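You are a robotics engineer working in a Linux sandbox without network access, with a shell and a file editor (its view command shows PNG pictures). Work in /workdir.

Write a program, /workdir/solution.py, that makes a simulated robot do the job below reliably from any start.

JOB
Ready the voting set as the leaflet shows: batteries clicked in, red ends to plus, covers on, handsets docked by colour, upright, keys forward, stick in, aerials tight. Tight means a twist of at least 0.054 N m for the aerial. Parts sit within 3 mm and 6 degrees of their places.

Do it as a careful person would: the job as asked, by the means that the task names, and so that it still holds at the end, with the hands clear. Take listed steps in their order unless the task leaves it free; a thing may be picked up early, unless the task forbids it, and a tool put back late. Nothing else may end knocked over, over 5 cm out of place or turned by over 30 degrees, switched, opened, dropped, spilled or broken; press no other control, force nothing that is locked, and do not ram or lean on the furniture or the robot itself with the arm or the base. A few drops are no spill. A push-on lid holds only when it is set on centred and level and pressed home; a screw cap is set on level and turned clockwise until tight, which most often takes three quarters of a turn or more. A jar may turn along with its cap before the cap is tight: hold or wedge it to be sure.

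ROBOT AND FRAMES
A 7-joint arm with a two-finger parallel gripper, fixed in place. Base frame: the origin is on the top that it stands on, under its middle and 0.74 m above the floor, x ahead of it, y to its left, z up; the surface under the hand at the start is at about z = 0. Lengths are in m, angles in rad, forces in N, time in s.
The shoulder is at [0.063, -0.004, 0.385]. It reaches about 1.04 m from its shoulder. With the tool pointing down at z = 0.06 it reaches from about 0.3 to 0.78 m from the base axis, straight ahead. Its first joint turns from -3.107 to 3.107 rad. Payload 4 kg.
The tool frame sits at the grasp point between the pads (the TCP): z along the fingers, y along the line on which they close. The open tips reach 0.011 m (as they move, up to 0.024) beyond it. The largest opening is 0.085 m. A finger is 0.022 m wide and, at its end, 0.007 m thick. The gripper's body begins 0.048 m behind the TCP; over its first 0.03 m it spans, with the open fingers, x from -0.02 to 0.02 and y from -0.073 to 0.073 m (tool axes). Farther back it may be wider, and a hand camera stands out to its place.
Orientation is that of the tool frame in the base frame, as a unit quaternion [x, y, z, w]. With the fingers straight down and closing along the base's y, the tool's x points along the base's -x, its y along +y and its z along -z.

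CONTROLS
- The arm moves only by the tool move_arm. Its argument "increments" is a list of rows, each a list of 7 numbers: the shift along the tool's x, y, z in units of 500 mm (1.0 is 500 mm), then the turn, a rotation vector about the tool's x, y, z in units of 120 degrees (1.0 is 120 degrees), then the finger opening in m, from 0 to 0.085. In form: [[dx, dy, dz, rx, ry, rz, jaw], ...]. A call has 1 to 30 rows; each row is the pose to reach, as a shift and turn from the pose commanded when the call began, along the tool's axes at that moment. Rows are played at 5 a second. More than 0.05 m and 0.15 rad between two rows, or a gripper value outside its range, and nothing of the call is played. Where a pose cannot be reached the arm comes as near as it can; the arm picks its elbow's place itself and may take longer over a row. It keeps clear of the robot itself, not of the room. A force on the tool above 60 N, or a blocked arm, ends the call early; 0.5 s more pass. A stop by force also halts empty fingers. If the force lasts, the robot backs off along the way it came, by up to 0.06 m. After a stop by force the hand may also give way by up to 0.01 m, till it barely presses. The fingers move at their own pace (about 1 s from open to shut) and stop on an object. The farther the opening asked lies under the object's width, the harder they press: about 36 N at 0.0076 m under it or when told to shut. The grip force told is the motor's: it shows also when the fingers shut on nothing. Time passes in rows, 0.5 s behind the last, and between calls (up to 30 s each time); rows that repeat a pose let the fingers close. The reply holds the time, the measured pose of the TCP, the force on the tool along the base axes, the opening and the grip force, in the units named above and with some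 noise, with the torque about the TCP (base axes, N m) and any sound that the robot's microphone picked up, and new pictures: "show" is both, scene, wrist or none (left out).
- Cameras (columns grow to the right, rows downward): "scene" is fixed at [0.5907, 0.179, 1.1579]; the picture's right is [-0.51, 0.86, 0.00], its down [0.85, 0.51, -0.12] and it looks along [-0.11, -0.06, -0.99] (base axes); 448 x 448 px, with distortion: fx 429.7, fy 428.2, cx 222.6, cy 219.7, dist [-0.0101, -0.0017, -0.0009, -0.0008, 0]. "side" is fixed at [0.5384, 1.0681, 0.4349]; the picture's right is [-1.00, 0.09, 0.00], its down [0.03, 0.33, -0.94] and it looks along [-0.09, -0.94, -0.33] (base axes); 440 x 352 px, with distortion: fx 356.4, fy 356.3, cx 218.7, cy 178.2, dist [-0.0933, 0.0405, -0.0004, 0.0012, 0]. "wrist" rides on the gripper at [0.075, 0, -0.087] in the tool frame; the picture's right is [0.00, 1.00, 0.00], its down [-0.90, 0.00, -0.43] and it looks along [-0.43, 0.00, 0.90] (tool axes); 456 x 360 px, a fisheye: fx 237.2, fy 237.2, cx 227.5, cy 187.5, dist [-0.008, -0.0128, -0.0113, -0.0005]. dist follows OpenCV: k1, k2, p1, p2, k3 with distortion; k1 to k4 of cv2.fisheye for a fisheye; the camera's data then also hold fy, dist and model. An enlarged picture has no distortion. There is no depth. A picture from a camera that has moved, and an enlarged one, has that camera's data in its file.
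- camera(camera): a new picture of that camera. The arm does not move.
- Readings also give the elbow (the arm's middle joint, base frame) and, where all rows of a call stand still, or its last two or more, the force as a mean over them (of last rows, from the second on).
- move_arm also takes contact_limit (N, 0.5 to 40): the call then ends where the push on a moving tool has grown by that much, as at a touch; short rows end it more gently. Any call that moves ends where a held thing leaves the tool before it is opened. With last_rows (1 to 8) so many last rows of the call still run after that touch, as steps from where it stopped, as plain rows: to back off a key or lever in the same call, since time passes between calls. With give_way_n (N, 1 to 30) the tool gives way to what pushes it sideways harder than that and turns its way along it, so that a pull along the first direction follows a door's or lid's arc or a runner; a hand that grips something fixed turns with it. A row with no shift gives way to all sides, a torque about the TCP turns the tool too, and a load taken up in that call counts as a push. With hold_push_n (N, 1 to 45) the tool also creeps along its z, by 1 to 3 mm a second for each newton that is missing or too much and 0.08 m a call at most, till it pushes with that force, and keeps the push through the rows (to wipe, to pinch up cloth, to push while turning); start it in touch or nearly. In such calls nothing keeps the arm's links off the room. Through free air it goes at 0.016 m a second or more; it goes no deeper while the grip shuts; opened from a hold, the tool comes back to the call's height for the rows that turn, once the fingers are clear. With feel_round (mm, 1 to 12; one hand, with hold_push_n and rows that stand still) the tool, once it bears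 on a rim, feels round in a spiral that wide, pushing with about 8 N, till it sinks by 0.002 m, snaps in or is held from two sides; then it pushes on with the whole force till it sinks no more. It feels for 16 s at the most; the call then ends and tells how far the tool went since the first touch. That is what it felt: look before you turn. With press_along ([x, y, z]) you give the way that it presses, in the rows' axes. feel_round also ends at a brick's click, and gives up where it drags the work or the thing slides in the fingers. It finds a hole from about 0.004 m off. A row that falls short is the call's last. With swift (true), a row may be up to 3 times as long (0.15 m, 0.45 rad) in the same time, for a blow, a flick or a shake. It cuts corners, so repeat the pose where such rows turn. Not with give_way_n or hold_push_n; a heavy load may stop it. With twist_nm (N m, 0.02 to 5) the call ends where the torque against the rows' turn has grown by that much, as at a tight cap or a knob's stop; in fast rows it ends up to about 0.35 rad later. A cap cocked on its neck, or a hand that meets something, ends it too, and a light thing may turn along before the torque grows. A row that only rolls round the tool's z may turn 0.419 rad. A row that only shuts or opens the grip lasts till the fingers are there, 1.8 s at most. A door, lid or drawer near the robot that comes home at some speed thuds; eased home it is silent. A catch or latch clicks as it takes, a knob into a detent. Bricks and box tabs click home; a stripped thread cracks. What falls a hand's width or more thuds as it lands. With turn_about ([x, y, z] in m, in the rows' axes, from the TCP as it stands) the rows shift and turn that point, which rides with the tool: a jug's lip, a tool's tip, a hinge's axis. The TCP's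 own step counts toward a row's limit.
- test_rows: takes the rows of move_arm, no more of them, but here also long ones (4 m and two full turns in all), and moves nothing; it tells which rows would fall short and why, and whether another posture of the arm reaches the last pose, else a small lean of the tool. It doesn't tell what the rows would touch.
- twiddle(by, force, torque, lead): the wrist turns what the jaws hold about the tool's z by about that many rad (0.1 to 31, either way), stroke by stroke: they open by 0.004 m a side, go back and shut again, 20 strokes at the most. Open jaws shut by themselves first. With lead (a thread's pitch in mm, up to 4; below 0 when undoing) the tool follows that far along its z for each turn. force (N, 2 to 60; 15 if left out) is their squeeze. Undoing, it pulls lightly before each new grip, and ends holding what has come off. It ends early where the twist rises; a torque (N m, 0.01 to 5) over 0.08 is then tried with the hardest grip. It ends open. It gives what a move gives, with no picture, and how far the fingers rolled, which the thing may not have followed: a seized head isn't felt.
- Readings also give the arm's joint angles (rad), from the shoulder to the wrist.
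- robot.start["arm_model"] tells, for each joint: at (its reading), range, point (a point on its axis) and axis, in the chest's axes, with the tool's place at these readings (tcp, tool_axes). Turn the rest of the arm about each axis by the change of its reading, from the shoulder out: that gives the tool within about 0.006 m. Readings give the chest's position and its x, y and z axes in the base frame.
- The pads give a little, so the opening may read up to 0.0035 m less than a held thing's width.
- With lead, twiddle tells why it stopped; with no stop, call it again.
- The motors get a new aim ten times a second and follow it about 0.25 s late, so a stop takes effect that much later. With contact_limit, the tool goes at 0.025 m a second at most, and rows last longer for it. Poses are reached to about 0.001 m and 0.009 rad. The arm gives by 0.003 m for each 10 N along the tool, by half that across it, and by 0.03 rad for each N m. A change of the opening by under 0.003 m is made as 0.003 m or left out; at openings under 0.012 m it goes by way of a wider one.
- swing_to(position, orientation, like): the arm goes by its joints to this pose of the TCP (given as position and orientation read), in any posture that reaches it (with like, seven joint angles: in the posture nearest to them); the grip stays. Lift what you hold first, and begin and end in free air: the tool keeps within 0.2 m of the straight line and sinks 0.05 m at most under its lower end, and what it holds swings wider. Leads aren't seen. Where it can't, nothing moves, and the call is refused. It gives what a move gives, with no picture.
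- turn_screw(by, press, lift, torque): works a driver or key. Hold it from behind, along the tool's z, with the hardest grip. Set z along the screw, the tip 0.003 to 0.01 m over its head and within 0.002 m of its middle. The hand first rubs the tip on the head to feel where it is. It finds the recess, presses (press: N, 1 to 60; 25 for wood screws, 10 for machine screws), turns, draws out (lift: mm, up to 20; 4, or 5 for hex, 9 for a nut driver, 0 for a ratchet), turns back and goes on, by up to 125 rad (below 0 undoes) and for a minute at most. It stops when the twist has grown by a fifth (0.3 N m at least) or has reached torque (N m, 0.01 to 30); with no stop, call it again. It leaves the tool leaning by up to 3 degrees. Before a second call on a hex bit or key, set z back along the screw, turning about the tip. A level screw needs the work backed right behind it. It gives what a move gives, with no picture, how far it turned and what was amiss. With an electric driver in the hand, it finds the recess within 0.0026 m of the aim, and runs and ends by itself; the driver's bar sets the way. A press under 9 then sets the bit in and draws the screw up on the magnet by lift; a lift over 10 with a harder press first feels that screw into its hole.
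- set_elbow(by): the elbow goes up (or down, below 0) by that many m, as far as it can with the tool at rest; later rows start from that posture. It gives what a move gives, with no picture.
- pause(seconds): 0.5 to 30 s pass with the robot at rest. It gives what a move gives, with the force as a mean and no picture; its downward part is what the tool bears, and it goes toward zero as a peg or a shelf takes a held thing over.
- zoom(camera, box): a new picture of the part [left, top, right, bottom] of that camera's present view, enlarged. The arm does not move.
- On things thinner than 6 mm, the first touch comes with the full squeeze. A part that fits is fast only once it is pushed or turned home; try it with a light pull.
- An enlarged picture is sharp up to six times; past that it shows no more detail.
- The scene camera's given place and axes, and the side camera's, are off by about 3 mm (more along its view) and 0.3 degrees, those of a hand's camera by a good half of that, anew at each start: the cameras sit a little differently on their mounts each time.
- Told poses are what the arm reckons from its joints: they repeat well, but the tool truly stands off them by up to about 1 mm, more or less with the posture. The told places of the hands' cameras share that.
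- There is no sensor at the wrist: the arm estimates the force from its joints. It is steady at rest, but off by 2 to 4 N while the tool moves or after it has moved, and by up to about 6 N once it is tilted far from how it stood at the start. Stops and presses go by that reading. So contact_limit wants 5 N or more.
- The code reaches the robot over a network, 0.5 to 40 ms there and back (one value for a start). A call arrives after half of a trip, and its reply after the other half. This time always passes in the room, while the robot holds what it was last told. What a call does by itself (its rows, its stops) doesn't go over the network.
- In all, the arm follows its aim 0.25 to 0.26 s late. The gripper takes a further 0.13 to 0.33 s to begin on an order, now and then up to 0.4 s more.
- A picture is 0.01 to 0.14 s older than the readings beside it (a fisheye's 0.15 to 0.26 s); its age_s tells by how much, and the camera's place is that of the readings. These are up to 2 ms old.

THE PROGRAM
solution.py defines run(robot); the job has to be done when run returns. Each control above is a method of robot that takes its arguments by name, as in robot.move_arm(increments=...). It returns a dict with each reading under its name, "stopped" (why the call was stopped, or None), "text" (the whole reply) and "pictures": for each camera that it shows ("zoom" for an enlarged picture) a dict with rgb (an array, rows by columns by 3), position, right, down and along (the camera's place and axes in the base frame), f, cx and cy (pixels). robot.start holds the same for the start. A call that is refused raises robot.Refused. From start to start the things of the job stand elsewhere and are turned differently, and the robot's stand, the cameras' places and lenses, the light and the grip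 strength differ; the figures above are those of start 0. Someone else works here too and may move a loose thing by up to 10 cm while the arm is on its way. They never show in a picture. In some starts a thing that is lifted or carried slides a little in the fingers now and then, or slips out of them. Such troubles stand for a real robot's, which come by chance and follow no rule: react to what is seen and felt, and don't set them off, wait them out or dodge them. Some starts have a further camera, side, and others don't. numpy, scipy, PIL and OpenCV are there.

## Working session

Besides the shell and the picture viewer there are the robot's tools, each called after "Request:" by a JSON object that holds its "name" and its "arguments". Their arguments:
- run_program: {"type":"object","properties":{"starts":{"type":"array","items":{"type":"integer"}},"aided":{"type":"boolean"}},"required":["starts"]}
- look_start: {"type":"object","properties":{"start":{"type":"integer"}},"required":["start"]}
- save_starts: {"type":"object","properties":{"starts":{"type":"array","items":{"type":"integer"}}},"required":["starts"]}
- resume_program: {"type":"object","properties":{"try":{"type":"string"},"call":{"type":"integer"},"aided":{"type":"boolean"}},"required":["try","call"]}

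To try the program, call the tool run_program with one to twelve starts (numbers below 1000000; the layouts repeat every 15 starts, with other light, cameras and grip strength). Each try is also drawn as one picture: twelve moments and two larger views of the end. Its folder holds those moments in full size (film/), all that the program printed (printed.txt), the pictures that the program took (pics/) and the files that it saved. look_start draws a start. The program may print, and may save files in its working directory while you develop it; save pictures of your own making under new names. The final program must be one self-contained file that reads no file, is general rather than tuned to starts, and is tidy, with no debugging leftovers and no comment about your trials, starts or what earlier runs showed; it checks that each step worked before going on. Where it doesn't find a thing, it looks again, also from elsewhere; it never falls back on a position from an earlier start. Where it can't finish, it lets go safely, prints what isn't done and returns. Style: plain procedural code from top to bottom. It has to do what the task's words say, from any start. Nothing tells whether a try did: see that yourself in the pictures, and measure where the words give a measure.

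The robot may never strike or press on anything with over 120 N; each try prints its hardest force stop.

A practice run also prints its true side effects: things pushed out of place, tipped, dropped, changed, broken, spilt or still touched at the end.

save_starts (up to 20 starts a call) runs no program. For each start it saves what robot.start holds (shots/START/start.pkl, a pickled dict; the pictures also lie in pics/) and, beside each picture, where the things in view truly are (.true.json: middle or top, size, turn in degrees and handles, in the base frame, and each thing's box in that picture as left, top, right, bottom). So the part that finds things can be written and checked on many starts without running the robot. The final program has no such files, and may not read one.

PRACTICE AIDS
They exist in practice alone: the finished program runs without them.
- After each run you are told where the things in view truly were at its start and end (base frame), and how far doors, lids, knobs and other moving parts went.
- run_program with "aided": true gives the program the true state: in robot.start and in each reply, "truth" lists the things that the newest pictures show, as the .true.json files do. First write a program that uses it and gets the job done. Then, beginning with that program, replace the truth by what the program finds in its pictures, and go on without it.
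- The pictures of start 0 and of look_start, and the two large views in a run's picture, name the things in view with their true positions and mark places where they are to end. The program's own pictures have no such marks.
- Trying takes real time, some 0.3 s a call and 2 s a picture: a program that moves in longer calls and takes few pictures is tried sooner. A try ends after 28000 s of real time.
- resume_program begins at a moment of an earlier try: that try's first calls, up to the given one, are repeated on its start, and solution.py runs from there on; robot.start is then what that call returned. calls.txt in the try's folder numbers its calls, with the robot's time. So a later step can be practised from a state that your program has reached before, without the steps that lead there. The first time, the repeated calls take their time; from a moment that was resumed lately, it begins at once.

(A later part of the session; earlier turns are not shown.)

```bash
cd /workdir/dev && cat p3_vision.py p4_space.py
```

```text
# ---------------------------------------------------------------- pictures

CAMERA_MOUNT = shift(0.0751, 0, -0.0867) @ turn(Y, -0.4446) @ turn(Z, 90 * DEG)
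WOOD = np.array([175.0, 155.0, 125.0])
HUES = {"orange": (23, 18), "green": (135, 56), "blue": (221, 31), "yellow": (51, 15), "red": (0, 15),
        "tan": (33, 16)}


def camera_pose(pic):
    return pose(np.stack([pic["right"], pic["down"], pic["along"]], 1), pic["position"])


def project(pic, points):
    x, y, z = np.moveaxis(apply(inverse(pic["pose"]), points), -1, 0)
    d = pic.get("dist")
    if d is not None and pic["model"] == "fisheye":
        r = np.hypot(x, y) + 1e-12
        t = np.minimum(np.arctan2(r, z), 1.3)
        k = t * (1 + d[0] * t ** 2 + d[1] * t ** 4 + d[2] * t ** 6 + d[3] * t ** 8) / r
        u, v = x * k, y * k
    else:
        u, v = x / np.maximum(z, 0.005), y / np.maximum(z, 0.005)
        if d is not None:
            rr = np.minimum(u * u + v * v, 1.5)
            k = 1 + d[0] * rr + d[1] * rr ** 2 + d[4] * rr ** 3
            u, v = (u * k + 2 * d[2] * u * v + d[3] * (rr + 2 * u * u),
                    v * k + 2 * d[3] * u * v + d[2] * (rr + 2 * v * v))
    return np.stack([pic["cx"] + pic["f"] * u, pic["cy"] + pic.get("fy", pic["f"]) * v], -1)


def sample(image, uv):
    rows = np.resize(uv.astype(np.float32), (uv.size // 1000 + 1, 500, 2))
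    values = cv2.remap(image, rows, None, cv2.INTER_LINEAR, borderMode=cv2.BORDER_CONSTANT)
    return values.reshape(-1, *image.shape[2:])[:uv.size // 2].reshape(uv.shape[:-1] + image.shape[2:])


def prepared(raw, gain=1.0, mount_error=LEVEL):
    """A picture with its camera's pose corrected and its colour cast taken out."""
    pic = dict(raw)
    pic["pose"] = camera_pose(raw) @ mount_error
    pic["image"] = cv2.GaussianBlur(raw["rgb"].astype(np.float32), (0, 0), 0.7) * np.float32(gain)
    pic["hsv"] = cv2.cvtColor(pic["image"] + 3, cv2.COLOR_RGB2HSV)
    pic["seen"] = np.ones(raw["rgb"].shape[:2], np.float32)
    pic["maps"] = {}
    return pic


def white_balance(rgb):
    """Gains that give the table, the commonest warm colour in view, its usual tone."""
    pixels = rgb.reshape(-1, 3)[::5].astype(float)
    warm = pixels[(pixels[:, 0] > 1.15 * pixels[:, 2]) & (pixels[:, 1] > 1.05 * pixels[:, 2]) & (pixels[:, 0] > 45)]
    return WOOD / np.median(warm, 0) if len(warm) > 100 else np.ones(3)


def within(values, low, high, soft):
    return np.clip(np.minimum(values - low, high - values) / soft + 0.5, 0, 1)


def likeness(pic, colour):
    """A map that falls off where this colour ends."""
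    if colour not in pic["maps"]:
        hue, sat, value = cv2.split(pic["hsv"])
        if colour in HUES:
            middle, reach = HUES[colour]
            m = sat * within((hue - middle + 180) % 360 - 180, -reach, reach, 8) * np.clip(value / 25 - 0.6, 0, 1)
        elif colour == "battery":
            m = sat * np.clip(value / 25 - 0.6, 0, 1) * within(np.abs((hue + 157) % 360 - 180), 14, 42, 6)
        elif colour == "white":
            m = np.clip(1 - 2 * sat, 0, 1) * np.clip(value / 120, 0, 1)
        elif colour == "pale":
            m = 0.5 * np.log(value * (1 - sat) + 10)
        else:
            m = np.log(value + 10) * (0.5 if colour == "bright" else -0.5)
        pic["maps"][colour] = m.astype(np.float32)
    return pic["maps"][colour]


def disc(radius):
    return cv2.getStructuringElement(cv2.MORPH_ELLIPSE, (2 * radius + 1, 2 * radius + 1))


def presence(pic, colour):
    """A map from 0 to 1 of where the picture shows this colour."""
    if (colour, "is") not in pic["maps"]:
        hue, sat, value = cv2.split(pic["hsv"])
        if colour == "table":
            m = within(hue, 20, 58, 8) * within(sat, 0.16, 0.42, 0.04) * within(value, 60, 999, 20)
        elif colour == "tan":
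            m = within(hue, 22, 42, 4) * within(sat, 0.37, 0.66, 0.08) * within(value, 45, 999, 20)
        elif colour == "white":
            m = within(sat, -1, 0.18, 0.06) * within(value, 90, 999, 30)
        elif colour == "dark":
            m = within(sat, -1, 0.42, 0.1) * within(value, -99, 105, 30)
        elif colour == "print":
            paper = cv2.morphologyEx(pic["image"][..., 2], cv2.MORPH_CLOSE, disc(12))
            marks = (pic["image"][..., 2] < 0.8 * paper) & (sat < 0.3) & (paper > 110) & (pic["seen"] > 0)
            m = cv2.morphologyEx(marks.astype(np.uint8), cv2.MORPH_CLOSE, disc(28))
        else:
            m = within(likeness(pic, colour), {"green": 0.33, "blue": 0.42}.get(colour, 0.52), 9, 0.16)
        pic["maps"][colour, "is"] = m.astype(np.float32)
    return pic["maps"][colour, "is"]


def draw(pic, shape, grow=0.0):
    """The pixels that a shape (in the base frame) covers, grown by so many pixels."""
    mask = np.zeros(pic["image"].shape[:2], np.uint8)
    for points, r in shape:
        depth = np.linalg.norm(points.mean(0) - pic["pose"][:3, 3])
        hull = cv2.convexHull(np.round(np.clip(project(pic, points), -3000, 3000) * 8).astype(np.int32))
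        cv2.fillConvexPoly(mask, hull, 1, shift=3)
        edge = int(round(2 * (grow + r * pic["f"] / depth)))
        if edge > 1:
            cv2.polylines(mask, [hull], True, 1, edge, shift=3)
    return mask


def outline(pic, shape, T):
    """Points on a shape's outline (in its own frame), their outward normals and rounding in pixels."""
    parts = placed(shape, T)
    found = []
    for k, ((own, r), (points, _)) in enumerate(zip(shape, parts)):
        uv = project(pic, points)
        ring = cv2.convexHull(uv.astype(np.float32), returnPoints=False).ravel()
        a, b = ring, np.roll(ring, -1)
        step = uv[b] - uv[a]
        length = np.linalg.norm(step, axis=1) + 1e-9
        ends = np.cumsum(length)
        s = np.arange(1.0, ends[-1], max(2.0, ends[-1] / 160))
        i = np.searchsorted(ends, s)
        t = 1 - (ends[i] - s) / length[i]
        spots = own[a[i]] + t[:, None] * (own[b[i]] - own[a[i]])
        seen = apply(T, spots)
        at = project(pic, seen)
        normal = step[i, ::-1] * [1, -1] / length[i, None]
        normal *= np.sign(np.sum((at - uv[ring].mean(0)) * normal, 1))[:, None]
        bulge = r * pic["f"] / np.linalg.norm(seen - pic["pose"][:3, 3], axis=1)
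        free = np.ones(len(s), bool)
        if len(shape) > 1 and len(s):
            others = draw(pic, parts[:k] + parts[k + 1:]).astype(np.float32)
            free = sample(others, at + normal * (bulge[:, None] + 2.5)) < 0.3
        found.append(np.column_stack([spots, normal, bulge])[free])
    found = np.vstack(found)
    return found[:, :3], found[:, 3:5], found[:, 5]


def find_edges(pic, colour, at, normal, reach):
    """How far along each normal the colour ends, and whether it clearly does."""
    s = np.arange(-reach - 2.0, reach + 2.01, 0.5)
    line = at[:, None] + s[None, :, None] * normal[:, None]
    side = normal[:, None, ::-1] * [1, -1]
    m, rgb = (sum(sample(image, line + k * side) for k in (-1, 0, 1)) / 3
              for image in (likeness(pic, colour), pic["image"]))
    fall = np.maximum(m[:, :-8] - m[:, 8:], 0)
    contrast = np.linalg.norm(rgb[:, 3:-5] - rgb[:, 5:-3], axis=2)
    rows = np.arange(len(at))
    k = np.argmax(fall * np.sqrt(contrast) * (1 - 0.4 * (s[4:-4] / reach) ** 2), 1)
    near = np.clip(k[:, None] + np.arange(-2, 3), 0, fall.shape[1] - 1)
    k = np.clip(near[rows, np.argmax(contrast[rows[:, None], near], 1)], 1, fall.shape[1] - 2)
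    a, b, c = (contrast[rows, k + j] for j in (-1, 0, 1))
    offset = s[4 + k] + 0.5 * np.clip(0.5 * (c - a) / np.maximum(2 * b - a - c, 1e-6), -1, 1)
    return offset, (fall[rows, k] > 0.08) & (b > 3)


def fit(layers, T, slack, axes=LEVEL, reaches=(12, 7, 4, 2.5, 2)):
    """Moves a model until its outline lies on the edges in one or more pictures.

    layers lists (picture, shape, colour); slack tells how far the pose may stray along and about
    the given axes. Returns the pose and the share of the visible outline that lies on edges.
    """
    axes, slack = axes[:3, :3], np.maximum(slack, 1e-7)
    total, share = np.zeros(6), 0.0
    for reach in reaches:
        found, count = [], 0
        for pic, shape, colour in layers:
            spots, normal, bulge = outline(pic, shape, T)
            if len(spots):
                at = project(pic, apply(T, spots)) + normal * bulge[:, None]
                visible = sample(pic["seen"][5:-5, 5:-5], at - 5) > 0.9
                offset, clear = find_edges(pic, colour, at, normal, reach)
                goal, k = np.sum(at * normal, 1) + offset - bulge, visible & clear
                found.append((pic, spots[k], normal[k], goal[k]))
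                count += visible.sum()
        if sum(len(goal) for *_, goal in found) < 12:
            return T, 0.0
        for scale in (reach / 2, reach / 3, reach / 4, reach / 4):
            rows = []
            for pic, spots, normal, goal in found:
                points = apply(T, spots)
                along = np.sum(project(pic, points + 1e-5 * np.eye(4, 3)[:, None]) * normal, 2)
                slope = (along[:3] - along[3]).T / 1e-5
                rows.append(np.column_stack([slope @ axes, np.cross(points - T[:3, 3], slope) @ axes, goal - along[3]]))
            J, miss = np.vstack(rows)[:, :6] * slack, np.vstack(rows)[:, 6]
            w = 0.5 / (1 + (miss / scale) ** 2) ** 2
            step = np.linalg.solve(J.T @ (J * w[:, None]) + np.eye(6), J.T @ (w * miss) - total / slack) * slack
            total += step
            T = pose(turn(axes @ step[3:])[:3, :3] @ T[:3, :3], T[:3, 3] + axes @ step[:3])
        share = np.sum(np.abs(miss) < 1.2) / max(count, 30)
    return T, share


def hide(pic, shape, grow=3):
    """Marks what a shape (in the base frame) covers as not to be looked at."""
    pic["seen"] = pic["seen"] * (1 - draw(pic, shape, grow))


def level_of(pic, image, points):
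    """The mean of a map over the last but one axis of the points, as far as they are seen, and the seen share."""
    uv = project(pic, points)
    seen = sample(pic["seen"], uv)
    return np.sum(sample(image, uv) * seen, -1) / np.maximum(seen.sum(-1), 1), seen.mean(-1)


def probes(kind, colour, rest):
    """Where a thing resting at the origin shows which colour, and the rings round it that do not."""
    x, y, z = np.abs(rest[:3, :3]) @ HALF[kind]
    inside = [(rectangle(x - min(0.003, x / 2), y - min(0.003, y / 2), 2 * z), colour)]
    rings = [rectangle(x + 0.006, y + 0.006, level) for level in (0, 2 * z)]
    if kind == "battery":
        inside = [(grid(range(-21, 12, 4), (-4, 0, 4), (11,)) * MM, "yellow"),
                  (grid((17, 20), (-3, 3), (11,)) * MM, "red")]
    elif kind == "leaflet":
        inside = [(apply(SHEET, grid(range(-180, 181, 40), range(-130, 131, 37), (0,)) * MM), colour)]
        rings = [apply(SHEET, rectangle(0.215, 0.162, 0, 60))]
    elif kind in ("stick", "aerial") and z > y and z > x:
        inside = [(grid((-2 * MM, 2 * MM), (0,), np.linspace(0.7 * z, 1.9 * z, 8)), colour)]
        rings = [rectangle(x + 0.006, y + 0.006, level, 16) for level in (0.6 * z, 2 * z)]
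    return inside, rings


def match(pic, colour, inside, rings, spots, yaw):
    """How well the picture shows a thing, given by its probes, at each spot."""
    levels = [level_of(pic, presence(pic, c), spots[:, None] + apply(turn(Z, yaw), points)) for points, c in inside]
    beyond = []
    for ring in rings:
        uv = project(pic, spots[:, None] + apply(turn(Z, yaw), ring))
        beyond.append(sample(presence(pic, colour), uv) * sample(pic["seen"], uv))
    return np.mean([level * np.minimum(1, seen / 0.7) for level, seen in levels], 0) - np.min(beyond, 0).mean(1)


def search(pic, kind, colour, rest, spots):
    """The pose, near one of the spots, in which a resting thing suits the picture best, and how well."""
    inside, rings = probes(kind, colour, rest)
    points, step = inside[0][0], search_step(kind)
    yaws = np.linspace(-np.pi, np.pi, int(5 * np.abs(points[:, :2]).max() / step) + 8, endpoint=False)
    cloud = np.array([apply(turn(Z, 2.4 * k), point) for k, point in enumerate(points[:32])])
    hint = np.prod(level_of(pic, presence(pic, colour), spots[:, None] + cloud), 0)
    spots = spots[np.argsort(-hint)[:min(2000, np.sum(hint > 0.08))]]
    best, score = None, 0.0
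    for _ in range(3 if len(spots) else 0):
        for yaw in yaws:
            value = match(pic, colour, inside, rings, spots, yaw)
            if kind == "leaflet":
                value -= spots @ turn(Z, yaw)[:3, 1] < 0.1
            if value.max() > score:
                best, score = (spots[value.argmax()], yaw), value.max()
        if best is None:
            break
        step /= 2.5
        spots = best[0] + grid(range(-2, 3), range(-2, 3), (0,)) * step
        yaws = best[1] + np.arange(-2, 3) * (yaws[1] - yaws[0]) / 2.5
    return (None, 0.0) if best is None else (resting(kind, rest, *best[0], best[1]), score)


def search_step(kind):
    return float(np.clip(0.25 * np.sort(HALF[kind])[1], 0.004, 0.015))


def resting(kind, rest, x, y, floor, yaw):
    return flat(x, y, floor + np.abs(rest[2, :3]) @ HALF[kind], yaw) @ rest


# ---------------------------------------------------------------- room to move

STAND = [(shift(0.0175, 0.0415, 0.0825), (0.104, 0.173, 0.018)), (shift(0.06, 0, 0.25), (0.05, 0.05, 0.17)),
         (shift(-0.05, 0.17, 0.65), (0.03, 0.03, 0.55))]
STAND += [(flat(0, 0, 0.03, k * 45 * DEG), (0.111, 0.046, 0.035)) for k in range(4)]


def obstacles(skip=()):
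    """Boxes, as pose and half size, round the robot's stand, the things and the wall behind the leaflet."""
    boxes = list(STAND)
    for name, thing in world.items():
        T = thing["pose"]
        if name in skip or T is None:
            continue
        if name == "leaflet":
            boxes += [(T @ SHEET @ shift(z=-0.03), (0.215, 0.162, 0.035)), (T @ shift(0, 0.44, 0.7), (1.5, 0.2, 0.7))]
        elif thing["kind"] == "aerial":
            boxes += [(T, (0.004, 0.004, 0.0455)), (T @ shift(z=-0.015), (0.006, 0.006, 0.03))]
        elif model_of(name) == "open handset":
            boxes += [(T @ shift(*points.mean(0)), np.ptp(points, axis=0) / 2 + r) for points, r in shape_of(name)]
        elif thing["on"] not in names("handset") or model_of(thing["on"]) == "open handset":
            boxes.append((T, HALF[thing["kind"]]))
    return boxes


def hand_balls(width):
    """Balls (x, y, z, radius) that fill the hand and wrist, in the tool frame."""
    tip, y = tip_reach(width) / MM, width / 2 / MM
    balls = [(0, s, -68, 22) for s in (-18, 0, 18)] + [(62, s, -160, 26) for s in (-28, 0, 28)]
    balls += [(0, 0, -108, 41), (0, 0, -135, 44), (81, 0, -100, 26), (55, 0, -118, 15), (-48, 0, -105, 26)]
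    balls += [(0, 0, z, 52) for z in (-165, -205, -245, -285)]
    for side in (1, -1):
        balls += [(x, side * (y + 3.3), tip - z, 3.5) for x in (-7.5, 0, 7.5) for z in (3.5, 10, 18, 30)]
        balls += [(x, side * (y + 8.5), tip - z, 5) for x in (-3.5, 3.5) for z in (7, 16, 28)]
        knuckle, root = np.array([y + 19, tip - 48]), np.array([47 + y / 3, -85])
        for s, z in (knuckle - [12, -2], knuckle, (knuckle + root) / 2, root):
            balls += [(x, side * s, z, 11) for x in (-8, 8)]
    return np.array(balls) * MM


def thing_balls(kind, T=LEVEL):
    r = min(0.005, HALF[kind].min())
    spans = [np.linspace(r - half, half - r, int(np.ceil((half - r) / 0.007)) + 1) for half in HALF[kind]]
    centres = apply(T, grid(*spans))
    return np.column_stack([centres, np.full(len(centres), r)])


def distance(centres, radii, boxes):
    """For each row of balls, how near it comes to a box."""
    nearest = np.full(len(centres), 1.0)
    for T, half in boxes:
        d = np.abs((centres - T[:3, 3]) @ T[:3, :3]) - half
        d = np.linalg.norm(np.maximum(d, 0), axis=2) + np.minimum(d.max(2), 0) - radii
        nearest = np.minimum(nearest, d.min(1))
    return nearest


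def carried(tools, balls):
    tools = np.reshape(tools, (-1, 4, 4))
    return np.einsum("nij,mj->nmi", tools[:, :3, :3], balls[:, :3]) + tools[:, None, :3, 3]


def room(tools, balls, boxes):
    return distance(carried(tools, balls), balls[:, 3], boxes)


def height(tools, balls):
    return (carried(tools, balls)[..., 2] - balls[:, 3]).min(1)


def arm_room(q, boxes):
    """How near the forearm comes to a box."""
    points = forward(q)[1]
    share = np.linspace(0, 1, 9)[:, None]
    return distance(points[:, None, 3] * (1 - share) + points[:, None, 5] * share, 0.06, boxes)


def load_balls():
    """The hand as it is now, with what it holds."""
    balls = hand_balls(max(bot["width"], bot["jaw"]))
    return np.vstack([balls, thing_balls(world[bot["holds"]]["kind"], bot["held"])]) if bot["holds"] else balls


def margin(tools, free):
    """The room wanted at each pose of a way; less near its ends, where there may be little."""
    travelled = np.cumsum(np.r_[0, np.linalg.norm(np.diff(tools[:, :3, 3], axis=0), axis=1)])
    wanted = np.minimum(free[0] + travelled / 8, free[-1] + (travelled[-1] - travelled) / 8)
    return np.minimum(0.8 * wanted, 0.025) - 0.001


def inland(points):
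    """How far inside the well-covered part of the table the points lie."""
    rim = ConvexHull(bot["table"][:, :2]).equations
    return -(points[:, :2] @ rim[:, :2].T + rim[:, 2]).max(1)


def clear_way(q0, q1):
    """Postures through which the arm gets from q0 to q1, raised at the shoulder as far as needed."""
    balls, boxes = load_balls(), obstacles(family(bot["holds"]))
    shoulder = np.eye(7)[1]
    best, most = None, -1.0
    for lift, ramp in [(0, 0.5)] + list(itertools.product((0.1, 0.2, 0.35, 0.55, 0.8, 1.1), (0.2, 0))):
        stops = [q0, q0 + ramp * (q1 - q0) - lift * shoulder, q1 - ramp * (q1 - q0) - lift * shoulder, q1]
        stops = stops if lift else [q0, q1]
        q = np.vstack([np.linspace(a, b, int(np.abs((b - a) * [4, 4, 3, 3, 2, 2, 1]).max() / 0.1) + 2)
                       for a, b in zip(stops, stops[1:])])
        tools = forward(q)[0]
        free = np.min([room(tools, balls, boxes), height(tools, balls), arm_room(q, boxes)], 0)
        spare = (free - margin(tools, free)).min()
        if spare > 0:
            return stops[1:]
        if spare > most and free.min() > 0.003:
            best, most = stops[1:], spare
    return best


def polar(T):
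    """A tool pose as bearing and distance from the shoulder, height, lean (two numbers) and heading."""
    x, y = T[:2, 3] - bot["points"][1, :2]
    local = turn(Z, -np.arctan2(y, x)) @ T
    lean = unit(np.cross(-Z, local[:3, 2])) * np.arccos(min(1, -local[2, 2]))
    return np.array([np.arctan2(y, x), np.hypot(x, y), T[2, 3], *lean[:2], yaw_of(turn(-lean) @ local)])


def from_polar(bearing, reach, z, lean_x, lean_y, heading):
    return (flat(*bot["points"][1, :2], z, bearing) @ shift(reach) @ turn((lean_x, lean_y, 0))
            @ hand_down((0, 0, 0), heading))


def low_way(goal, q):
    """Tool poses that take what is held to a goal low over the table, and round the other things if they can."""
    balls, boxes = load_balls(), obstacles(family(bot["holds"]))
    start, end, t = polar(bot["tool"]), polar(goal), np.linspace(0, 1, 37)
    end[5] += 2 * np.pi * np.round((q[6] - bot["joints"][6] - end[5] + start[5]) / (2 * np.pi))
    ways, costs = [], []
    for bulge in np.arange(-4, 5) * 0.06:
        places = start + np.outer(t, end - start) + np.outer(bulge * np.sin(np.pi * t), np.eye(6)[1])
        tools = np.array([from_polar(*place) for place in places])
        free = np.minimum(room(tools, balls, boxes), height(tools, balls))
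        wanted, lift = margin(tools, free), np.zeros(len(t))
        while np.any(free < wanted) and lift.max() < 0.2:
            i = np.flatnonzero(free < wanted)
            lift[i] += 0.015
            raised = [moved(tools[k], lift[k] * Z) for k in i]
            free[i] = np.minimum(room(raised, balls, boxes), height(raised, balls))
        centres = (tools @ bot["held"])[:, :3, 3]
        steps = np.r_[0, np.linalg.norm(np.diff(centres, axis=0), axis=1)]
        apart = np.abs(np.cumsum(steps) - np.cumsum(steps)[:, None])
        lift = (lift - np.maximum(apart - 0.02, 0)).max(1)
        tools[:, 2, 3] += lift
        over_things = distance((centres * (1, 1, 0) + 0.005 * Z)[:, None], 0.025, boxes) < 0
        risk = 1 + 25 * lift + 2 * over_things + 40 * np.maximum(0.03 - inland(centres), 0)
        ways.append(tools)
        costs.append(steps @ risk if room(tools, balls, boxes).min() > min(0.003, *wanted) else np.inf)
    ways, costs, joints = np.array(ways), np.array(costs), np.tile(bot["joints"], (len(ways), 1))
    for k in range(0, len(t), 3):
        joints, reached = solve(ways[:, k], joints, 12)
        costs += np.where(reached & (arm_room(joints, boxes) > 0.01), 0.05 * strain(joints), np.inf)
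    return [*ways[costs.argmin()], goal] if costs.min() < np.inf else None


# ---------------------------------------------------------------- moving

def trouble(why):
    raise RuntimeError(why)


def lost(name, what_happened):
    """Raises trouble with a thing that has to be looked for afresh."""
    world[name].update(on=None, home=False, unsure=world[name]["kind"] in RESTS)
    trouble(f"the {name} {what_happened}")


def note(reply, still=False):
    """Keeps the readings of a reply."""
    bot.update(tool=pose(Rotation.from_quat(reply["orientation"]).as_matrix(), reply["position"]),
               joints=np.array(reply["joint angles"]), width=reply["width"], force=np.array(reply["force"]),
               stopped=reply["stopped"], still=still)
    bot["snaps"] += any(word in line for line in reply["text"].splitlines() if line.startswith("heard")
                        for word in ("snap", "click"))
    if bot["holds"]:
        put(bot["holds"], bot["tool"] @ bot["held"])
    return reply


def check_hold():
    """Raises trouble if what was held has left the fingers."""
    name = bot["holds"]
    if name and bot["width"] < bot["held width"] - 0.003:
        bot["holds"] = None
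        lost(name, "slipped out of the fingers")


def play(steps, **options):
    """Plays steps in the tool frame as rows; tells whether they were stopped."""
    rows = [[float(v) for v in (*step[:3, 3] / 0.5, *rotvec(step) / (120 * DEG), bot["jaw"])] for step in steps]
    note(bot["robot"].move_arm(increments=rows, **options))
    if bot["stopped"] and bot["holds"]:
        stopped = bot["stopped"]
        note(bot["robot"].pause(seconds=1.0), still=True)
        bot["stopped"] = stopped
    check_hold()
    return bool(bot["stopped"])


def glide(goal, stride=0.03, **options):
    """Moves the tool in a straight line; tells whether it was stopped on the way."""
    while True:
        step = inverse(bot["tool"]) @ goal
        length, angle = gap(LEVEL, step)
        count = int(max(1, np.ceil(length / stride), np.ceil(angle / 0.12)))
        stopped = play([between(LEVEL, step, k / count) for k in range(1, min(count, 30) + 1)], **options)
        if stopped or count <= 30:
            return stopped


def follow(way):
    """Moves the tool gently through a row of poses; tells whether it was stopped on the way."""
    way = [bot["tool"]] + way
    time = np.cumsum([0] + [np.max(np.divide(gap(a, b), (0.02, 0.1))) + 1e-6 for a, b in zip(way, way[1:])])
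    places = np.interp(np.linspace(0, time[-1], int(time[-1]) + 2)[1:], time, range(len(way)))
    poses = [between(way[int(k)], way[int(np.ceil(k))], k % 1) for k in places]
    return any(play([inverse(bot["tool"]) @ T for T in poses[k:k + 28]]) for k in range(0, len(poses), 28))


def nudge(v, **options):
    return glide(moved(bot["tool"], v), **options)


def approach(goal):
    """Goes slowly to a pose that should be free; tells whether it got there or nearly, and backs off if not."""
    start = bot["tool"]
    if glide(goal, stride=0.005, contact_limit=8) and gap(bot["tool"], goal)[0] > 0.004:
        glide(start)
        return False
    return True


def settle(goal, point=(0, 0, 0)):
    """Brings a point of the tool frame as near to its goal as steps of 1 mm and half a degree allow."""
    for _ in range(4):
        error = inverse(bot["tool"]) @ goal
        options = []
        for extra in grid((0, -1, 1), (0, -1, 1), (0,)):
            angles = (np.round(rotvec(error) / (0.5 * DEG) * 0.85) + extra) * 0.5 * DEG
            way = apply(error, point) - apply(turn(angles), point)
            step = np.round(way / MM * 0.9) * MM
            cost = np.hypot(np.linalg.norm((way - step)[:2]), 0.025 * np.linalg.norm(angles - rotvec(error)))
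            options.append((cost + 0.00005 * (step.any() or angles.any()), step, angles))
        _, step, angles = min(options, key=lambda option: option[0])
        if not step.any() and not angles.any():
            return
        play([shift(*step) @ turn(angles)] * 2)


def set_jaw(width):
    if abs(width - bot["jaw"]) > 0.002:
        bot["jaw"] = float(np.clip(width, 0, 0.085))
        play([LEVEL])


def rest():
    if not bot["still"]:
        note(bot["robot"].pause(seconds=0.5), still=True)
        check_hold()


def swing(goal, like):
    try:
        note(bot["robot"].swing_to(position=goal[:3, 3].tolist(), like=like.tolist(),
                                   orientation=Rotation.from_matrix(goal[:3, :3]).as_quat().tolist()))
    except bot["robot"].Refused:
        way = [between(bot["tool"], goal, t) for t in np.linspace(0.1, 1, 10)]
        if min(room(way, load_balls(), obstacles(family(bot["holds"]))).min(), height(way, load_balls()).min()) < 0.005:
            raise
        glide(goal, stride=0.02)
    if bot["stopped"]:
        rest()
        trouble("the arm was stopped in a swing")
    check_hold()


def travel(goal, q=None):
    """Takes the arm to a pose in free air, round what is in the way; a load goes low and slowly."""
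    if q is None:
        (q,), (cost,) = postures([goal])
        if cost == np.inf:
            trouble("a place is out of reach")
    way = low_way(goal, q) if bot["holds"] else None
    if way and follow(way):
        trouble("the arm was stopped on its way")
    if way and gap(bot["tool"], goal)[0] < 0.01:
        return
    for _ in range(3):
        stops = clear_way(bot["joints"], q)
        if stops:
            break
        nudge(0.04 * Z, stride=0.01, contact_limit=10)
    else:
        trouble("there is no clear way for the arm")
    for stop in stops:
        parts = int(np.abs((stop - bot["joints"]) * [1, 1, 0.7, 0.7, 0.5, 0.5, 0]).max() / 0.9) + 1
        for like in np.linspace(bot["joints"], stop, parts + 1)[1:]:
            swing(goal if np.allclose(like, q) else forward(like[None])[0][0], like)
```

```bash
cd /workdir/dev && cat p5_plans.py p6b_fallen.py
```

```text
# ---------------------------------------------------------------- keeping track

def add(name, kind, colour=None):
    """Enters a thing. It is "home" once fitted, "unsure" till it is looked for, "odd" if not flat on the table."""
    world[name] = {"kind": kind, "colour": colour, "pose": None, "last": None, "on": None, "home": False,
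                   "unsure": False, "odd": False, "top known": False, "balked": 0}


def put(name, T, on=None):
    """Records where a thing is and what carries it; what it carries itself goes along."""
    world[name].update(pose=T, last=T, on=on, seat=inverse(world[on]["pose"]) @ T if on else None)
    for other, thing in world.items():
        if thing["on"] == name:
            put(other, T @ thing["seat"], name)


def forget(name):
    for member in family(name):
        world[member]["pose"] = None


def family(name):
    return [name] + [member for other in world if name and world[other]["on"] == name for member in family(other)]


def names(kind):
    return [name for name, thing in world.items() if thing["kind"] == kind]


def model_of(name):
    thing = world[name]
    is_open = thing["kind"] == "handset" and not world[f"{thing['colour']} cover"]["home"]
    return "open handset" if is_open else thing["kind"]


def shape_of(name):
    return SHAPES[model_of(name)]


def body_of(name):
    return placed(shape_of(name), world[name]["pose"])


def extent(name):
    """The heights of a thing's lowest and highest point."""
    T = world[name]["pose"]
    half = np.abs(T[2, :3]) @ HALF[world[name]["kind"]]
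    return T[2, 3] - half, T[2, 3] + half


def stands(name):
    return abs(world[name]["pose"][2, np.argmax(HALF[world[name]["kind"]])]) > 0.9


# ---------------------------------------------------------------- choosing grasps and places

GRIP_DEPTHS = {"handset": (0.025, 0.014), "cover": (0.02,), "stick": (0.022, 0.015), "aerial": (0.028,),
               "battery": (0.02,)}


def grasps(name):
    """Ways to take a thing as it rests, each with the tool's pose, the width gripped and a cost."""
    T, kind = levelled(world[name]["pose"]), world[name]["kind"]
    tilt = world[name]["pose"] @ inverse(T)
    half, up = HALF[kind], np.argmax(np.abs(T[2, :3]))
    bottom, top = T[2, 3] - half[up], T[2, 3] + half[up]
    sides = [(np.arctan2(T[1, k], T[0, k]), 2 * half[k], half[3 - up - k]) for k in range(3) if k != up]
    if kind == "aerial" and stands(name):
        sides = [(sides[0][0] + a * DEG, 0.014, 0) for a in range(0, 180, 15)]
    found = []
    for (across, width, length), side in itertools.product(sides, (90 * DEG, -90 * DEG)):
        if width > 0.07:
            continue
        spare = length - 0.016
        offsets = (0, spare, -spare) if spare > 0.005 else (0,)
        if model_of(name) == "open handset" and up == 1:
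            offsets = offsets[1:]
        pitches = np.array((0, 15, -15, 30, -30, 45, -45, 57, -57)) * DEG
        for offset, pitch, depth in itertools.product(offsets, pitches, GRIP_DEPTHS[kind]):
            anchor = apply(flat(*T[:2, 3], top - depth + 0.008, across + side), (offset, 0, 0))
            gripped = 0.011 if kind == "aerial" and apply(inverse(T), anchor)[2] > 0.015 else width
            tool = hand_down(anchor, across + side, pitch) @ shift(z=0.008 - tip_reach(gripped))
            pads = np.vstack([pad(gripped + spread, k)[0] for spread in (0, 0.016) for k in (1, -1)])
            tool[2, 3] += max(0, bottom + (0.0043 if top - bottom > 0.012 else 0.003)
                              - apply(tool, pad(gripped, 1)[0])[:, 2].min())
            tool = tilt @ tool
            tool[2, 3] += max(0, 0.002 - apply(tool, pads)[:, 2].min())
            cost = np.arccos(min(1, -tool[2, 2])) + 0.3 * bool(offset) + 0.6 * (depth < GRIP_DEPTHS[kind][0])
            cost += 0.6 * (kind == "battery" and width > 0.02) + 0.2 * (width > 0.06)
            if tool[2, 2] < -0.45:
                found.append(dict(tool=tool, width=gripped, pitch=pitch, offset=offset, cost=cost))
    return found


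def passable(paths, balls, boxes):
    """For rows of tool poses to be passed in a straight line: the posture at the first, and a cost."""
    paths = np.array(paths)
    steps = np.concatenate([paths[:, :-1] * (1 - t) + paths[:, 1:] * t for t in np.linspace(0, 1, 4)], 1)
    free = room(steps, balls, boxes).reshape(len(paths), -1).min(1)
    large = balls[balls[:, 3] > 0.01]
    free = np.minimum(free, height(steps, large).reshape(len(paths), -1).min(1) - 0.003)
    first, cost = np.zeros((len(paths), 7)), np.where(free > 0.0015, 100 * np.maximum(0.008 - free, 0), np.inf)
    i = np.flatnonzero(cost < np.inf)
    if len(i):
        first[i], effort = postures(paths[i, 0])
        q = first[i]
        for k in range(paths.shape[1]):
            q, reached = solve(paths[i, k], q)
            effort = np.where(reached & (arm_room(q, boxes) > 0.005), np.maximum(effort, strain(q)), np.inf)
        cost[i] += effort
    return first, cost


def way_out(name, grasp, boxes):
    """Shifts that lift a gripped thing clear: straight up, or first out from under the robot's stand."""
    back = -unit(grasp["tool"][:3, 2] * [1, 1, 0]) * (grasp["pitch"] != 0)
    hand, load = hand_balls(grasp["width"]), thing_balls(world[name]["kind"], grasp["held"])
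    around = STAND if world[name]["odd"] else obstacles(family(name) + [world[name]["on"]])
    for way in [[0.06 * Z]] + [[z * Z, z * Z + 0.06 * back, 0.06 * Z + 0.08 * back] for z in (0.03, 0.012)]:
        stops = [moved(grasp["tool"], v) for v in way]
        tools = [between(a, b, t) for a, b in zip([grasp["tool"]] + stops, stops) for t in (0.34, 0.67, 1)]
        if room(tools, hand, boxes).min() > 0.001 and room(tools[1:], load, around).min() > 0.002:
            if solve(stops[-1:], grasp["q"][None])[1][0]:
                return way
    return None


def open_grasps(name, options, boxes):
    """Those of the grasps that the arm can get to and lift the thing from, the easiest first."""
    thing, found = world[name], []
    core = [(thing["pose"], HALF[thing["kind"]] - 0.004)]
    if thing["odd"]:
        boxes = [(moved(T, -0.003 * Z), half) for T, half in boxes]
    for width in {option["width"] for option in options}:
        batch = [option for option in options if option["width"] == width]
        paths = [[option["tool"] @ shift(z=-0.055), option["tool"]] for option in batch]
        openings = (width + 0.016, width + 0.008)
        firsts, costs = zip(*[passable(paths, hand_balls(opening), boxes + core) for opening in openings])
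        costs = np.array(costs) + [[0], [0.4]]
        for i, (option, k) in enumerate(zip(batch, costs.argmin(0))):
            if costs[k, i] < np.inf:
                cost = option["cost"] + costs[k, i] + 0.1 * np.abs(firsts[k][i] - bot["joints"]).max()
                cost += sum(np.all(np.less(gap(option["tool"], miss), (0.008, 0.2))) for miss in bot["misses"])
                found.append(dict(option, opening=openings[k], hover=paths[i][0], q=firsts[k][i], cost=cost,
                                  held=inverse(option["tool"]) @ thing["pose"]))
    found = [dict(grasp, way=way_out(name, grasp, boxes)) for grasp in sorted(found, key=lambda g: g["cost"])[:40]]
    return [grasp for grasp in found if grasp["way"]]


def best_pair(options, goals, boxes, rise):
    """The cheapest of the grasps together with one of the goals (pose, cost) that it can bring the thing to."""
    best = None
    for width in {option["width"] for option in options}:
        pairs = [(option, goal, extra) for option in options if option["width"] == width for goal, extra in goals]
        tools = [goal @ inverse(option["held"]) for option, goal, _ in pairs]
        pairs = [(*pair, tool) for pair, tool in zip(pairs, tools) if tool[2, 2] < -0.45]
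        if not pairs:
            continue
        first, cost = passable([[moved(pair[3], rise * Z), pair[3]] for pair in pairs], hand_balls(width + 0.008), boxes)
        for (option, goal, extra, tool), q, c in zip(pairs, first, cost):
            c += option["cost"] + extra + 0.08 * np.abs(q - option["q"]).max()
            if c < (best["total"] if best else np.inf):
                best = dict(option, goal=goal, goal_q=q, total=c)
    return best


def free_spots(name):
    """Places on the table with room round them for a thing, the handiest first."""
    radius = HALF[world[name]["kind"]].max()
    spots = bot["table"]
    reach = np.linalg.norm(spots[:, :2] - bot["points"][1, :2], axis=1)
    spots, reach = spots[(reach > 0.32) & (reach < 0.66)], reach[(reach > 0.32) & (reach < 0.66)]
    free = distance(spots[:, None] + np.outer((0.005, 0.07), Z), radius, obstacles(family(name)))
    loose = [thing["pose"][:3, 3] for other, thing in world.items() if other == name
             or thing["kind"] in RESTS and thing["pose"] is not None and thing["on"] is None]
    cost = 40 * np.maximum(0.06 - free, 0) + 8 * np.maximum(np.abs(reach - 0.48) - 0.08, 0)
    cost += 6 * np.maximum(0.08 - inland(spots), 0) + np.linalg.norm(spots - world[name]["pose"][:3, 3], axis=1)
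    cost += 2 * np.linalg.norm(spots[:, None] - loose, axis=2).mean(1)
    chosen = []
    for spot in spots[np.argsort(cost)[:200]][free[np.argsort(cost)[:200]] > 0.015]:
        if all(np.linalg.norm(spot - other) > 0.06 for other in chosen):
            chosen.append(spot)
    return chosen[:8]


def can_rest(held, rests):
    """Whether a thing held like this can be set down in one of these attitudes, with the hand above it."""
    return any((how @ inverse(held))[2, 2] < -0.45 for how in rests)


def plan_aside(name, options, rests, next_grip=None):
    """A grasp and a free place at which to set the thing down in one of the given attitudes, handy for a next grip."""
    kind, boxes = world[name]["kind"], obstacles(family(name))
    options = [option for option in options if can_rest(option["held"], rests)][:10]
    for spot in free_spots(name) if options else ():
        goals = [resting(kind, how, *spot, yaw * DEG) for how in rests for yaw in range(0, 360, 30)]
        costs = np.zeros(len(goals))
        if next_grip is not None:
            paths = [[goal @ inverse(next_grip) @ shift(z=z) for z in (-0.055, 0)] for goal in goals]
            costs = 2 * passable(paths, hand_balls(0.066), boxes)[1]
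        plan = best_pair(options, list(zip(goals, costs)), boxes, 0.06)
        if plan:
            return plan
    return None


def attitude(T):
    """How a thing in this pose rests, apart from its place and heading."""
    if T is None:
        return LEVEL
    k = np.argmax(np.abs(T[2, :3]))
    up, ahead = np.eye(3)[k] * np.sign(T[2, k]), np.eye(3)[(k + 1) % 3]
    return pose(np.array([ahead, np.cross(up, ahead), up]))


# ---------------------------------------------------------------- finding what has fallen

def relief(skip):
    """A map of the heights of the things that have been found, a millimetre to the pixel."""
    heights = np.zeros((1600, 1400), np.float32)
    for name, thing in world.items():
        if thing["pose"] is None or name == "leaflet" or name in skip:
            continue
        parts = sorted(body_of(name), key=lambda part: part[0][:, 2].max())
        if thing["pose"][2, 2] > 0.9:
            parts += placed(HOLLOWS.get(model_of(name), []), thing["pose"])
        layer = np.zeros_like(heights)
        for points, r in parts:
            rim = np.vstack([points[:, :2] + r * d for d in grid((-1, 1), (-1, 1), (0,))[:, :2] * 0.7])
            cv2.fillConvexPoly(layer, cv2.convexHull(np.round(rim / MM + (300, 800)).astype(np.int32)),
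                               float(points[:, 2].max() + r))
        heights = np.maximum(heights, layer)
    return heights


def under(heights, points):
    """The heights of a relief under these points."""
    columns = np.clip(points[..., 0] / MM + 300.5, 0, 1399).astype(int)
    return heights[np.clip(points[..., 1] / MM + 800.5, 0, 1599).astype(int), columns]


def skin(name, dice, count=1200):
    """Points strewn over a thing's surface, their normals, and for each colour how much each point should show it."""
    kind, colour = world[name]["kind"], world[name]["colour"]
    triangles, normals = [], []
    for points, r in SHAPES[kind] + [PLUG] * (kind == "stick"):
        hull = ConvexHull(points + r * np.sign(points - points.mean(0)) * 0.7)
        triangles.append(hull.points[hull.simplices])
        normals.append(hull.equations[:, :3])
    triangles, normals = np.vstack(triangles), np.vstack(normals)
    areas = np.linalg.norm(np.cross(*(triangles[:, 1:] - triangles[:, :1]).transpose(1, 0, 2)), axis=1)
    k = dice.choice(len(areas), count, p=areas / areas.sum())
    points = np.einsum("ni,nij->nj", dice.dirichlet((1, 1, 1), count), triangles[k])
    x, y, z = points.T / MM
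    paint = {colour: np.ones(count)}
    if kind == "battery":
        paint = {"yellow": 1.0 * (x < 13), "red": 1.0 * (x >= 13)}
    elif kind == "stick":
        paint[colour][z < -12] = 0
    elif kind == "handset":
        paint[colour][(z < -10.5) & (np.abs(x - 12.5) < 42) & (np.abs(y) < 20)] = -0.7
        if model_of(name) == "open handset":
            paint[colour][(z > 10.5) & (np.abs(x - 3) < 27) & (np.abs(y) < 17)] = -0.7
    return points, normals[k], paint


def look_alikes(pic, colour):
    """A map of where known things may show this colour."""
    known = np.zeros(pic["seen"].shape, np.uint8)
    for name, thing in world.items():
        if thing["pose"] is None or not in_front(pic, name):
            continue
        alike = thing["colour"] in (colour, "print") or (thing["colour"], colour) in (("yellow", "red"), ("tan", "orange"))
        mask = draw(pic, body_of(name) if alike else [], 2)
        if thing["kind"] == "handset" and apply(inverse(thing["pose"]), pic["pose"][:3, 3])[2] < 0:
            mask |= draw(pic, placed([KEYS], thing["pose"]), 2)
        elif model_of(name) == "open handset" and colour in COLOURS:
            mask &= 1 - draw(pic, placed(CELLS, thing["pose"]))
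        elif name == "dock":
            mask |= draw(pic, placed(DOCK_MARKS, thing["pose"]), 2)
        known |= mask
    return known.astype(np.float32)


def evidence(pic, colour):
    """A map: 1 where a picture shows a colour that no known thing accounts for, -1 where it does not show it."""
    return np.minimum(2 * presence(pic, colour) - 1, 1 - look_alikes(pic, colour)) * pic["seen"]


def suit(views, heights, model, R, xy):
    """Lets a thing, turned by R, sink onto the relief at xy.

    Returns its height, how much of it the views bear out, and how much of it they should show.
    """
    points, normals, paint = model
    P = points @ R.transpose(0, 2, 1) + np.pad(xy, ((0, 0), (0, 1)))[:, None]
    z = (under(heights, P) - P[..., 2]).max(1)
    P[..., 2] += z[:, None]
    support, area = 0, 0
    for pic, maps in views:
        toward = pic["pose"][:3, 3] - P
        depth = np.linalg.norm(toward, axis=2)
        toward /= depth[..., None]
        weight = np.maximum(np.sum(normals @ R.transpose(0, 2, 1) * toward, 2), 0) * (np.median(depth[:, 0]) / depth) ** 2
        for step in (0.005, 0.015, 0.04, 0.08):
            on_ray = P + step * toward
            weight *= under(heights, on_ray) < on_ray[..., 2] + 0.003
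        uv = project(pic, P)
        support += sum(np.mean(sample(maps[colour], uv) * weight * share, 1) for colour, share in paint.items())
        area += np.mean(weight, 1)
    return z, 4 * support / len(views), 4 * area / len(views)


def fallen_pose(pics, name, spots):
    """The pose, near one of the spots and resting on whatever is there, that suits the pictures; None if none does."""
    forget(name)
    higher = [other for other, thing in world.items() if thing["pose"] is not None and (thing["odd"] or thing["unsure"])
              and thing["pose"][2, 3] > world[name]["last"][2, 3] + 0.006]
    pics = [dict(pic) for pic in pics]
    for pic, other in itertools.product(pics, higher):
        hide(pic, body_of(other), 1)
    half, dice, heights = HALF[world[name]["kind"]], np.random.default_rng(0), relief(higher)
    points, normals, paint = skin(name, dice)
    sharp = [{colour: evidence(pic, colour) for colour in paint} for pic in pics]
    spots = spots + np.outer(under(heights, spots) + 0.008, Z)
    cloud = spots[:, None] + grid((-1, 0, 1), (-1, 0, 1), (0,)) * 0.4 * np.median(half)
    hint = sum(np.maximum(sample(maps[world[name]["colour"]], project(pic, cloud)), 0).mean(1)
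               for pic, maps in zip(pics, sharp)) ** 3
    if hint.sum() < 0.01:
        return None
    xy = spots[dice.choice(len(spots), 4000, p=hint / hint.sum()), :2]
    R = (Rotation.from_rotvec(np.outer(dice.uniform(0, 2 * np.pi, 4000), Z)).as_matrix()
         @ np.array(FACES)[dice.integers(6, size=4000), :3, :3])
    flips = np.array([turn(axis, np.pi)[:3, :3] for axis in (X, Y, Z)])
    brood = 1
    for spread, kept in zip(np.geomspace(0.008, 0.0004, 28), np.geomspace(200, 6, 28).astype(int)):
        count = min(len(points), 60 + 100000 // len(R))
        views = [(pic, {colour: cv2.GaussianBlur(m, (0, 0), min(8, 0.3 + 0.3 * spread * pic["f"] / pic["pose"][2, 3]))
                        for colour, m in maps.items()}) for pic, maps in zip(pics, sharp)]
        model = points[:count], normals[:count], {colour: share[:count] for colour, share in paint.items()}
        z, support, area = suit(views, heights, model, R, xy)
        aloft = z - half[np.abs(R[:, 2]).argmax(1)] - under(heights, xy)
        score = support - 4 * np.maximum(aloft, 0) + 0.005 * np.sum(R * world[name]["last"][:3, :3], (1, 2))
        best = score.reshape(-1, brood).argmax(1) + np.arange(0, len(R), brood)
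        best = best[np.argsort(-score[best])[:kept]]
        T, sure = pose(R[best[0]], (*xy[best[0]], z[best[0]])), support[best[0]] > 0.06 + 0.3 * area[best[0]]
        brood = 10
        R, xy = np.repeat(R[best], brood, 0), np.repeat(xy[best], brood, 0)
        R[1::brood] = [levelled(pose(option))[:3, :3] for option in R[1::brood]]
        R[2::brood] = R[2::brood] @ flips[dice.integers(3, size=kept)]
        strays = dice.normal(0, spread, (len(R), 5)) * (np.arange(len(R)) % brood > 2)[:, None]
        strays[:, 2:4] *= dice.integers(2, size=(len(R), 1))
        R, xy = Rotation.from_rotvec(strays[:, 2:] / half.max()).as_matrix() @ R, xy + 0.7 * strays[:, :2]
    return T if sure else None


def examine(name):
    """Measures a thing that may lie anyhow, and what it lies on, in pictures from two sides."""
    thing = world[name]
    before, half = thing["pose"], HALF[thing["kind"]]
    centre = before[:3, 3]
    options = grid(range(0, 360, 45), (0, -20, 25, 50), (0, 0.07))
    views = np.array([hand_down(centre, a * DEG, pitch * DEG) @ shift(z=-0.06 - half.max() - back)
                      for a, pitch, back in options])
    sights = (views @ CAMERA_MOUNT)[:, :3, 3] - centre
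    q, cost = passable([[view, view] for view in views], hand_balls(0.085) + [0, 0, 0, 0.012], obstacles())
    cost += np.abs(options) @ (0, 0.01, 6)
    cost += 2 * (distance(centre + sights[:, None] * np.linspace(0.08, 0.8, 20)[:, None], 0, obstacles([name])) < 0)
    sights /= np.linalg.norm(sights, axis=1, keepdims=True)
    pics = []
    while len(pics) < 2 and cost.min() < np.inf:
        k = np.argmin(cost + 0.1 * np.abs(q - bot["joints"]).max(1))
        if clear_way(bot["joints"], q[k]) is None:
            cost[k] = np.inf
            continue
        travel(views[k], q[k])
        set_jaw(0.085)
        pics.append(close_up(centre + grid((-1, 1), (-1, 1), (-0.3, 0.3)) * (half.max() + 0.03)))
        cost += 12 * np.maximum(sights @ sights[k] - 0.75, 0)
    if not pics:
        trouble(f"the {name} lies out of reach")
    for other, near in world.items():
        if near["pose"] is not None and not (near["on"] or near["odd"] or near["unsure"] or other == "leaflet"):
            if distance(centre[None, None], half.max(), [(near["pose"], HALF[near["kind"]])])[0] < 0.01:
                for pic in pics:
                    T = best_fit(shade(pic, other), other, [near["pose"]], (0.003, 0.003, 0, 0, 0, 0.03))
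                    put(other, near["pose"] if T is None else T)
    T = fallen_pose(pics, name, spots_round(before, 0, 0.035, 0.005))
    if T is not None:
        T = unrolled(thing["kind"], sharpened(pics, name, T))
        rest_height = np.abs(levelled(T)[2, :3]) @ half
        thing.update({"unsure": False, "top known": False,
                      "odd": gap(T, levelled(T))[1] > 0.14 or T[2, 3] > rest_height + 0.0035})
        put(name, T if thing["odd"] else pose(levelled(T)[:3, :3], (*T[:2, 3], rest_height)))


def sharpened(pics, name, T):
    """A rough pose fitted to the edges in the pictures, with a cover's hollow side told by its shade."""
    thing = world[name]
    pics = [dict(pic, seen=pic["seen"] * (1 - look_alikes(pic, thing["colour"]))) for pic in pics]
    fitted, share = fit([layer for pic in pics for layer in layers_of(pic, name)], T, [0.003] * 3 + [0.1] * 3,
                        reaches=(14, 10, 7, 5, 4, 3, 2))
    T = fitted if share > 0.55 else T
    if thing["kind"] == "cover":
        eyes = np.array([unit(apply(inverse(T), pic["pose"][:3, 3])) for pic in pics])
        k = np.argmax(np.abs(eyes[:, 2]))
        side = np.sign(eyes[k, 2])
        rim, middle = (level_of(pics[k], likeness(pics[k], "bright"), apply(T, rectangle(x, y, side * 0.0055)))[0]
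                       for x, y in ((0.028, 0.02), (0.01, 0.008)))
        if (rim - middle < -0.1) == (side > 0):
            T = T @ turn(X, np.pi)
    return T


def unrolled(kind, T):
    """The pose with a lying battery or aerial rolled so that its y axis is level."""
    k = np.argmax(HALF[kind])
    if kind not in ("battery", "aerial") or abs(T[2, k]) > 0.75:
        return T
    axis, across = T[:3, k], unit(np.cross(Z, T[:3, k]))
    axes = [axis, across, np.cross(axis, across)] if k == 0 else [np.cross(across, axis), across, axis]
    return pose(np.array(axes).T, T[:3, 3])
```

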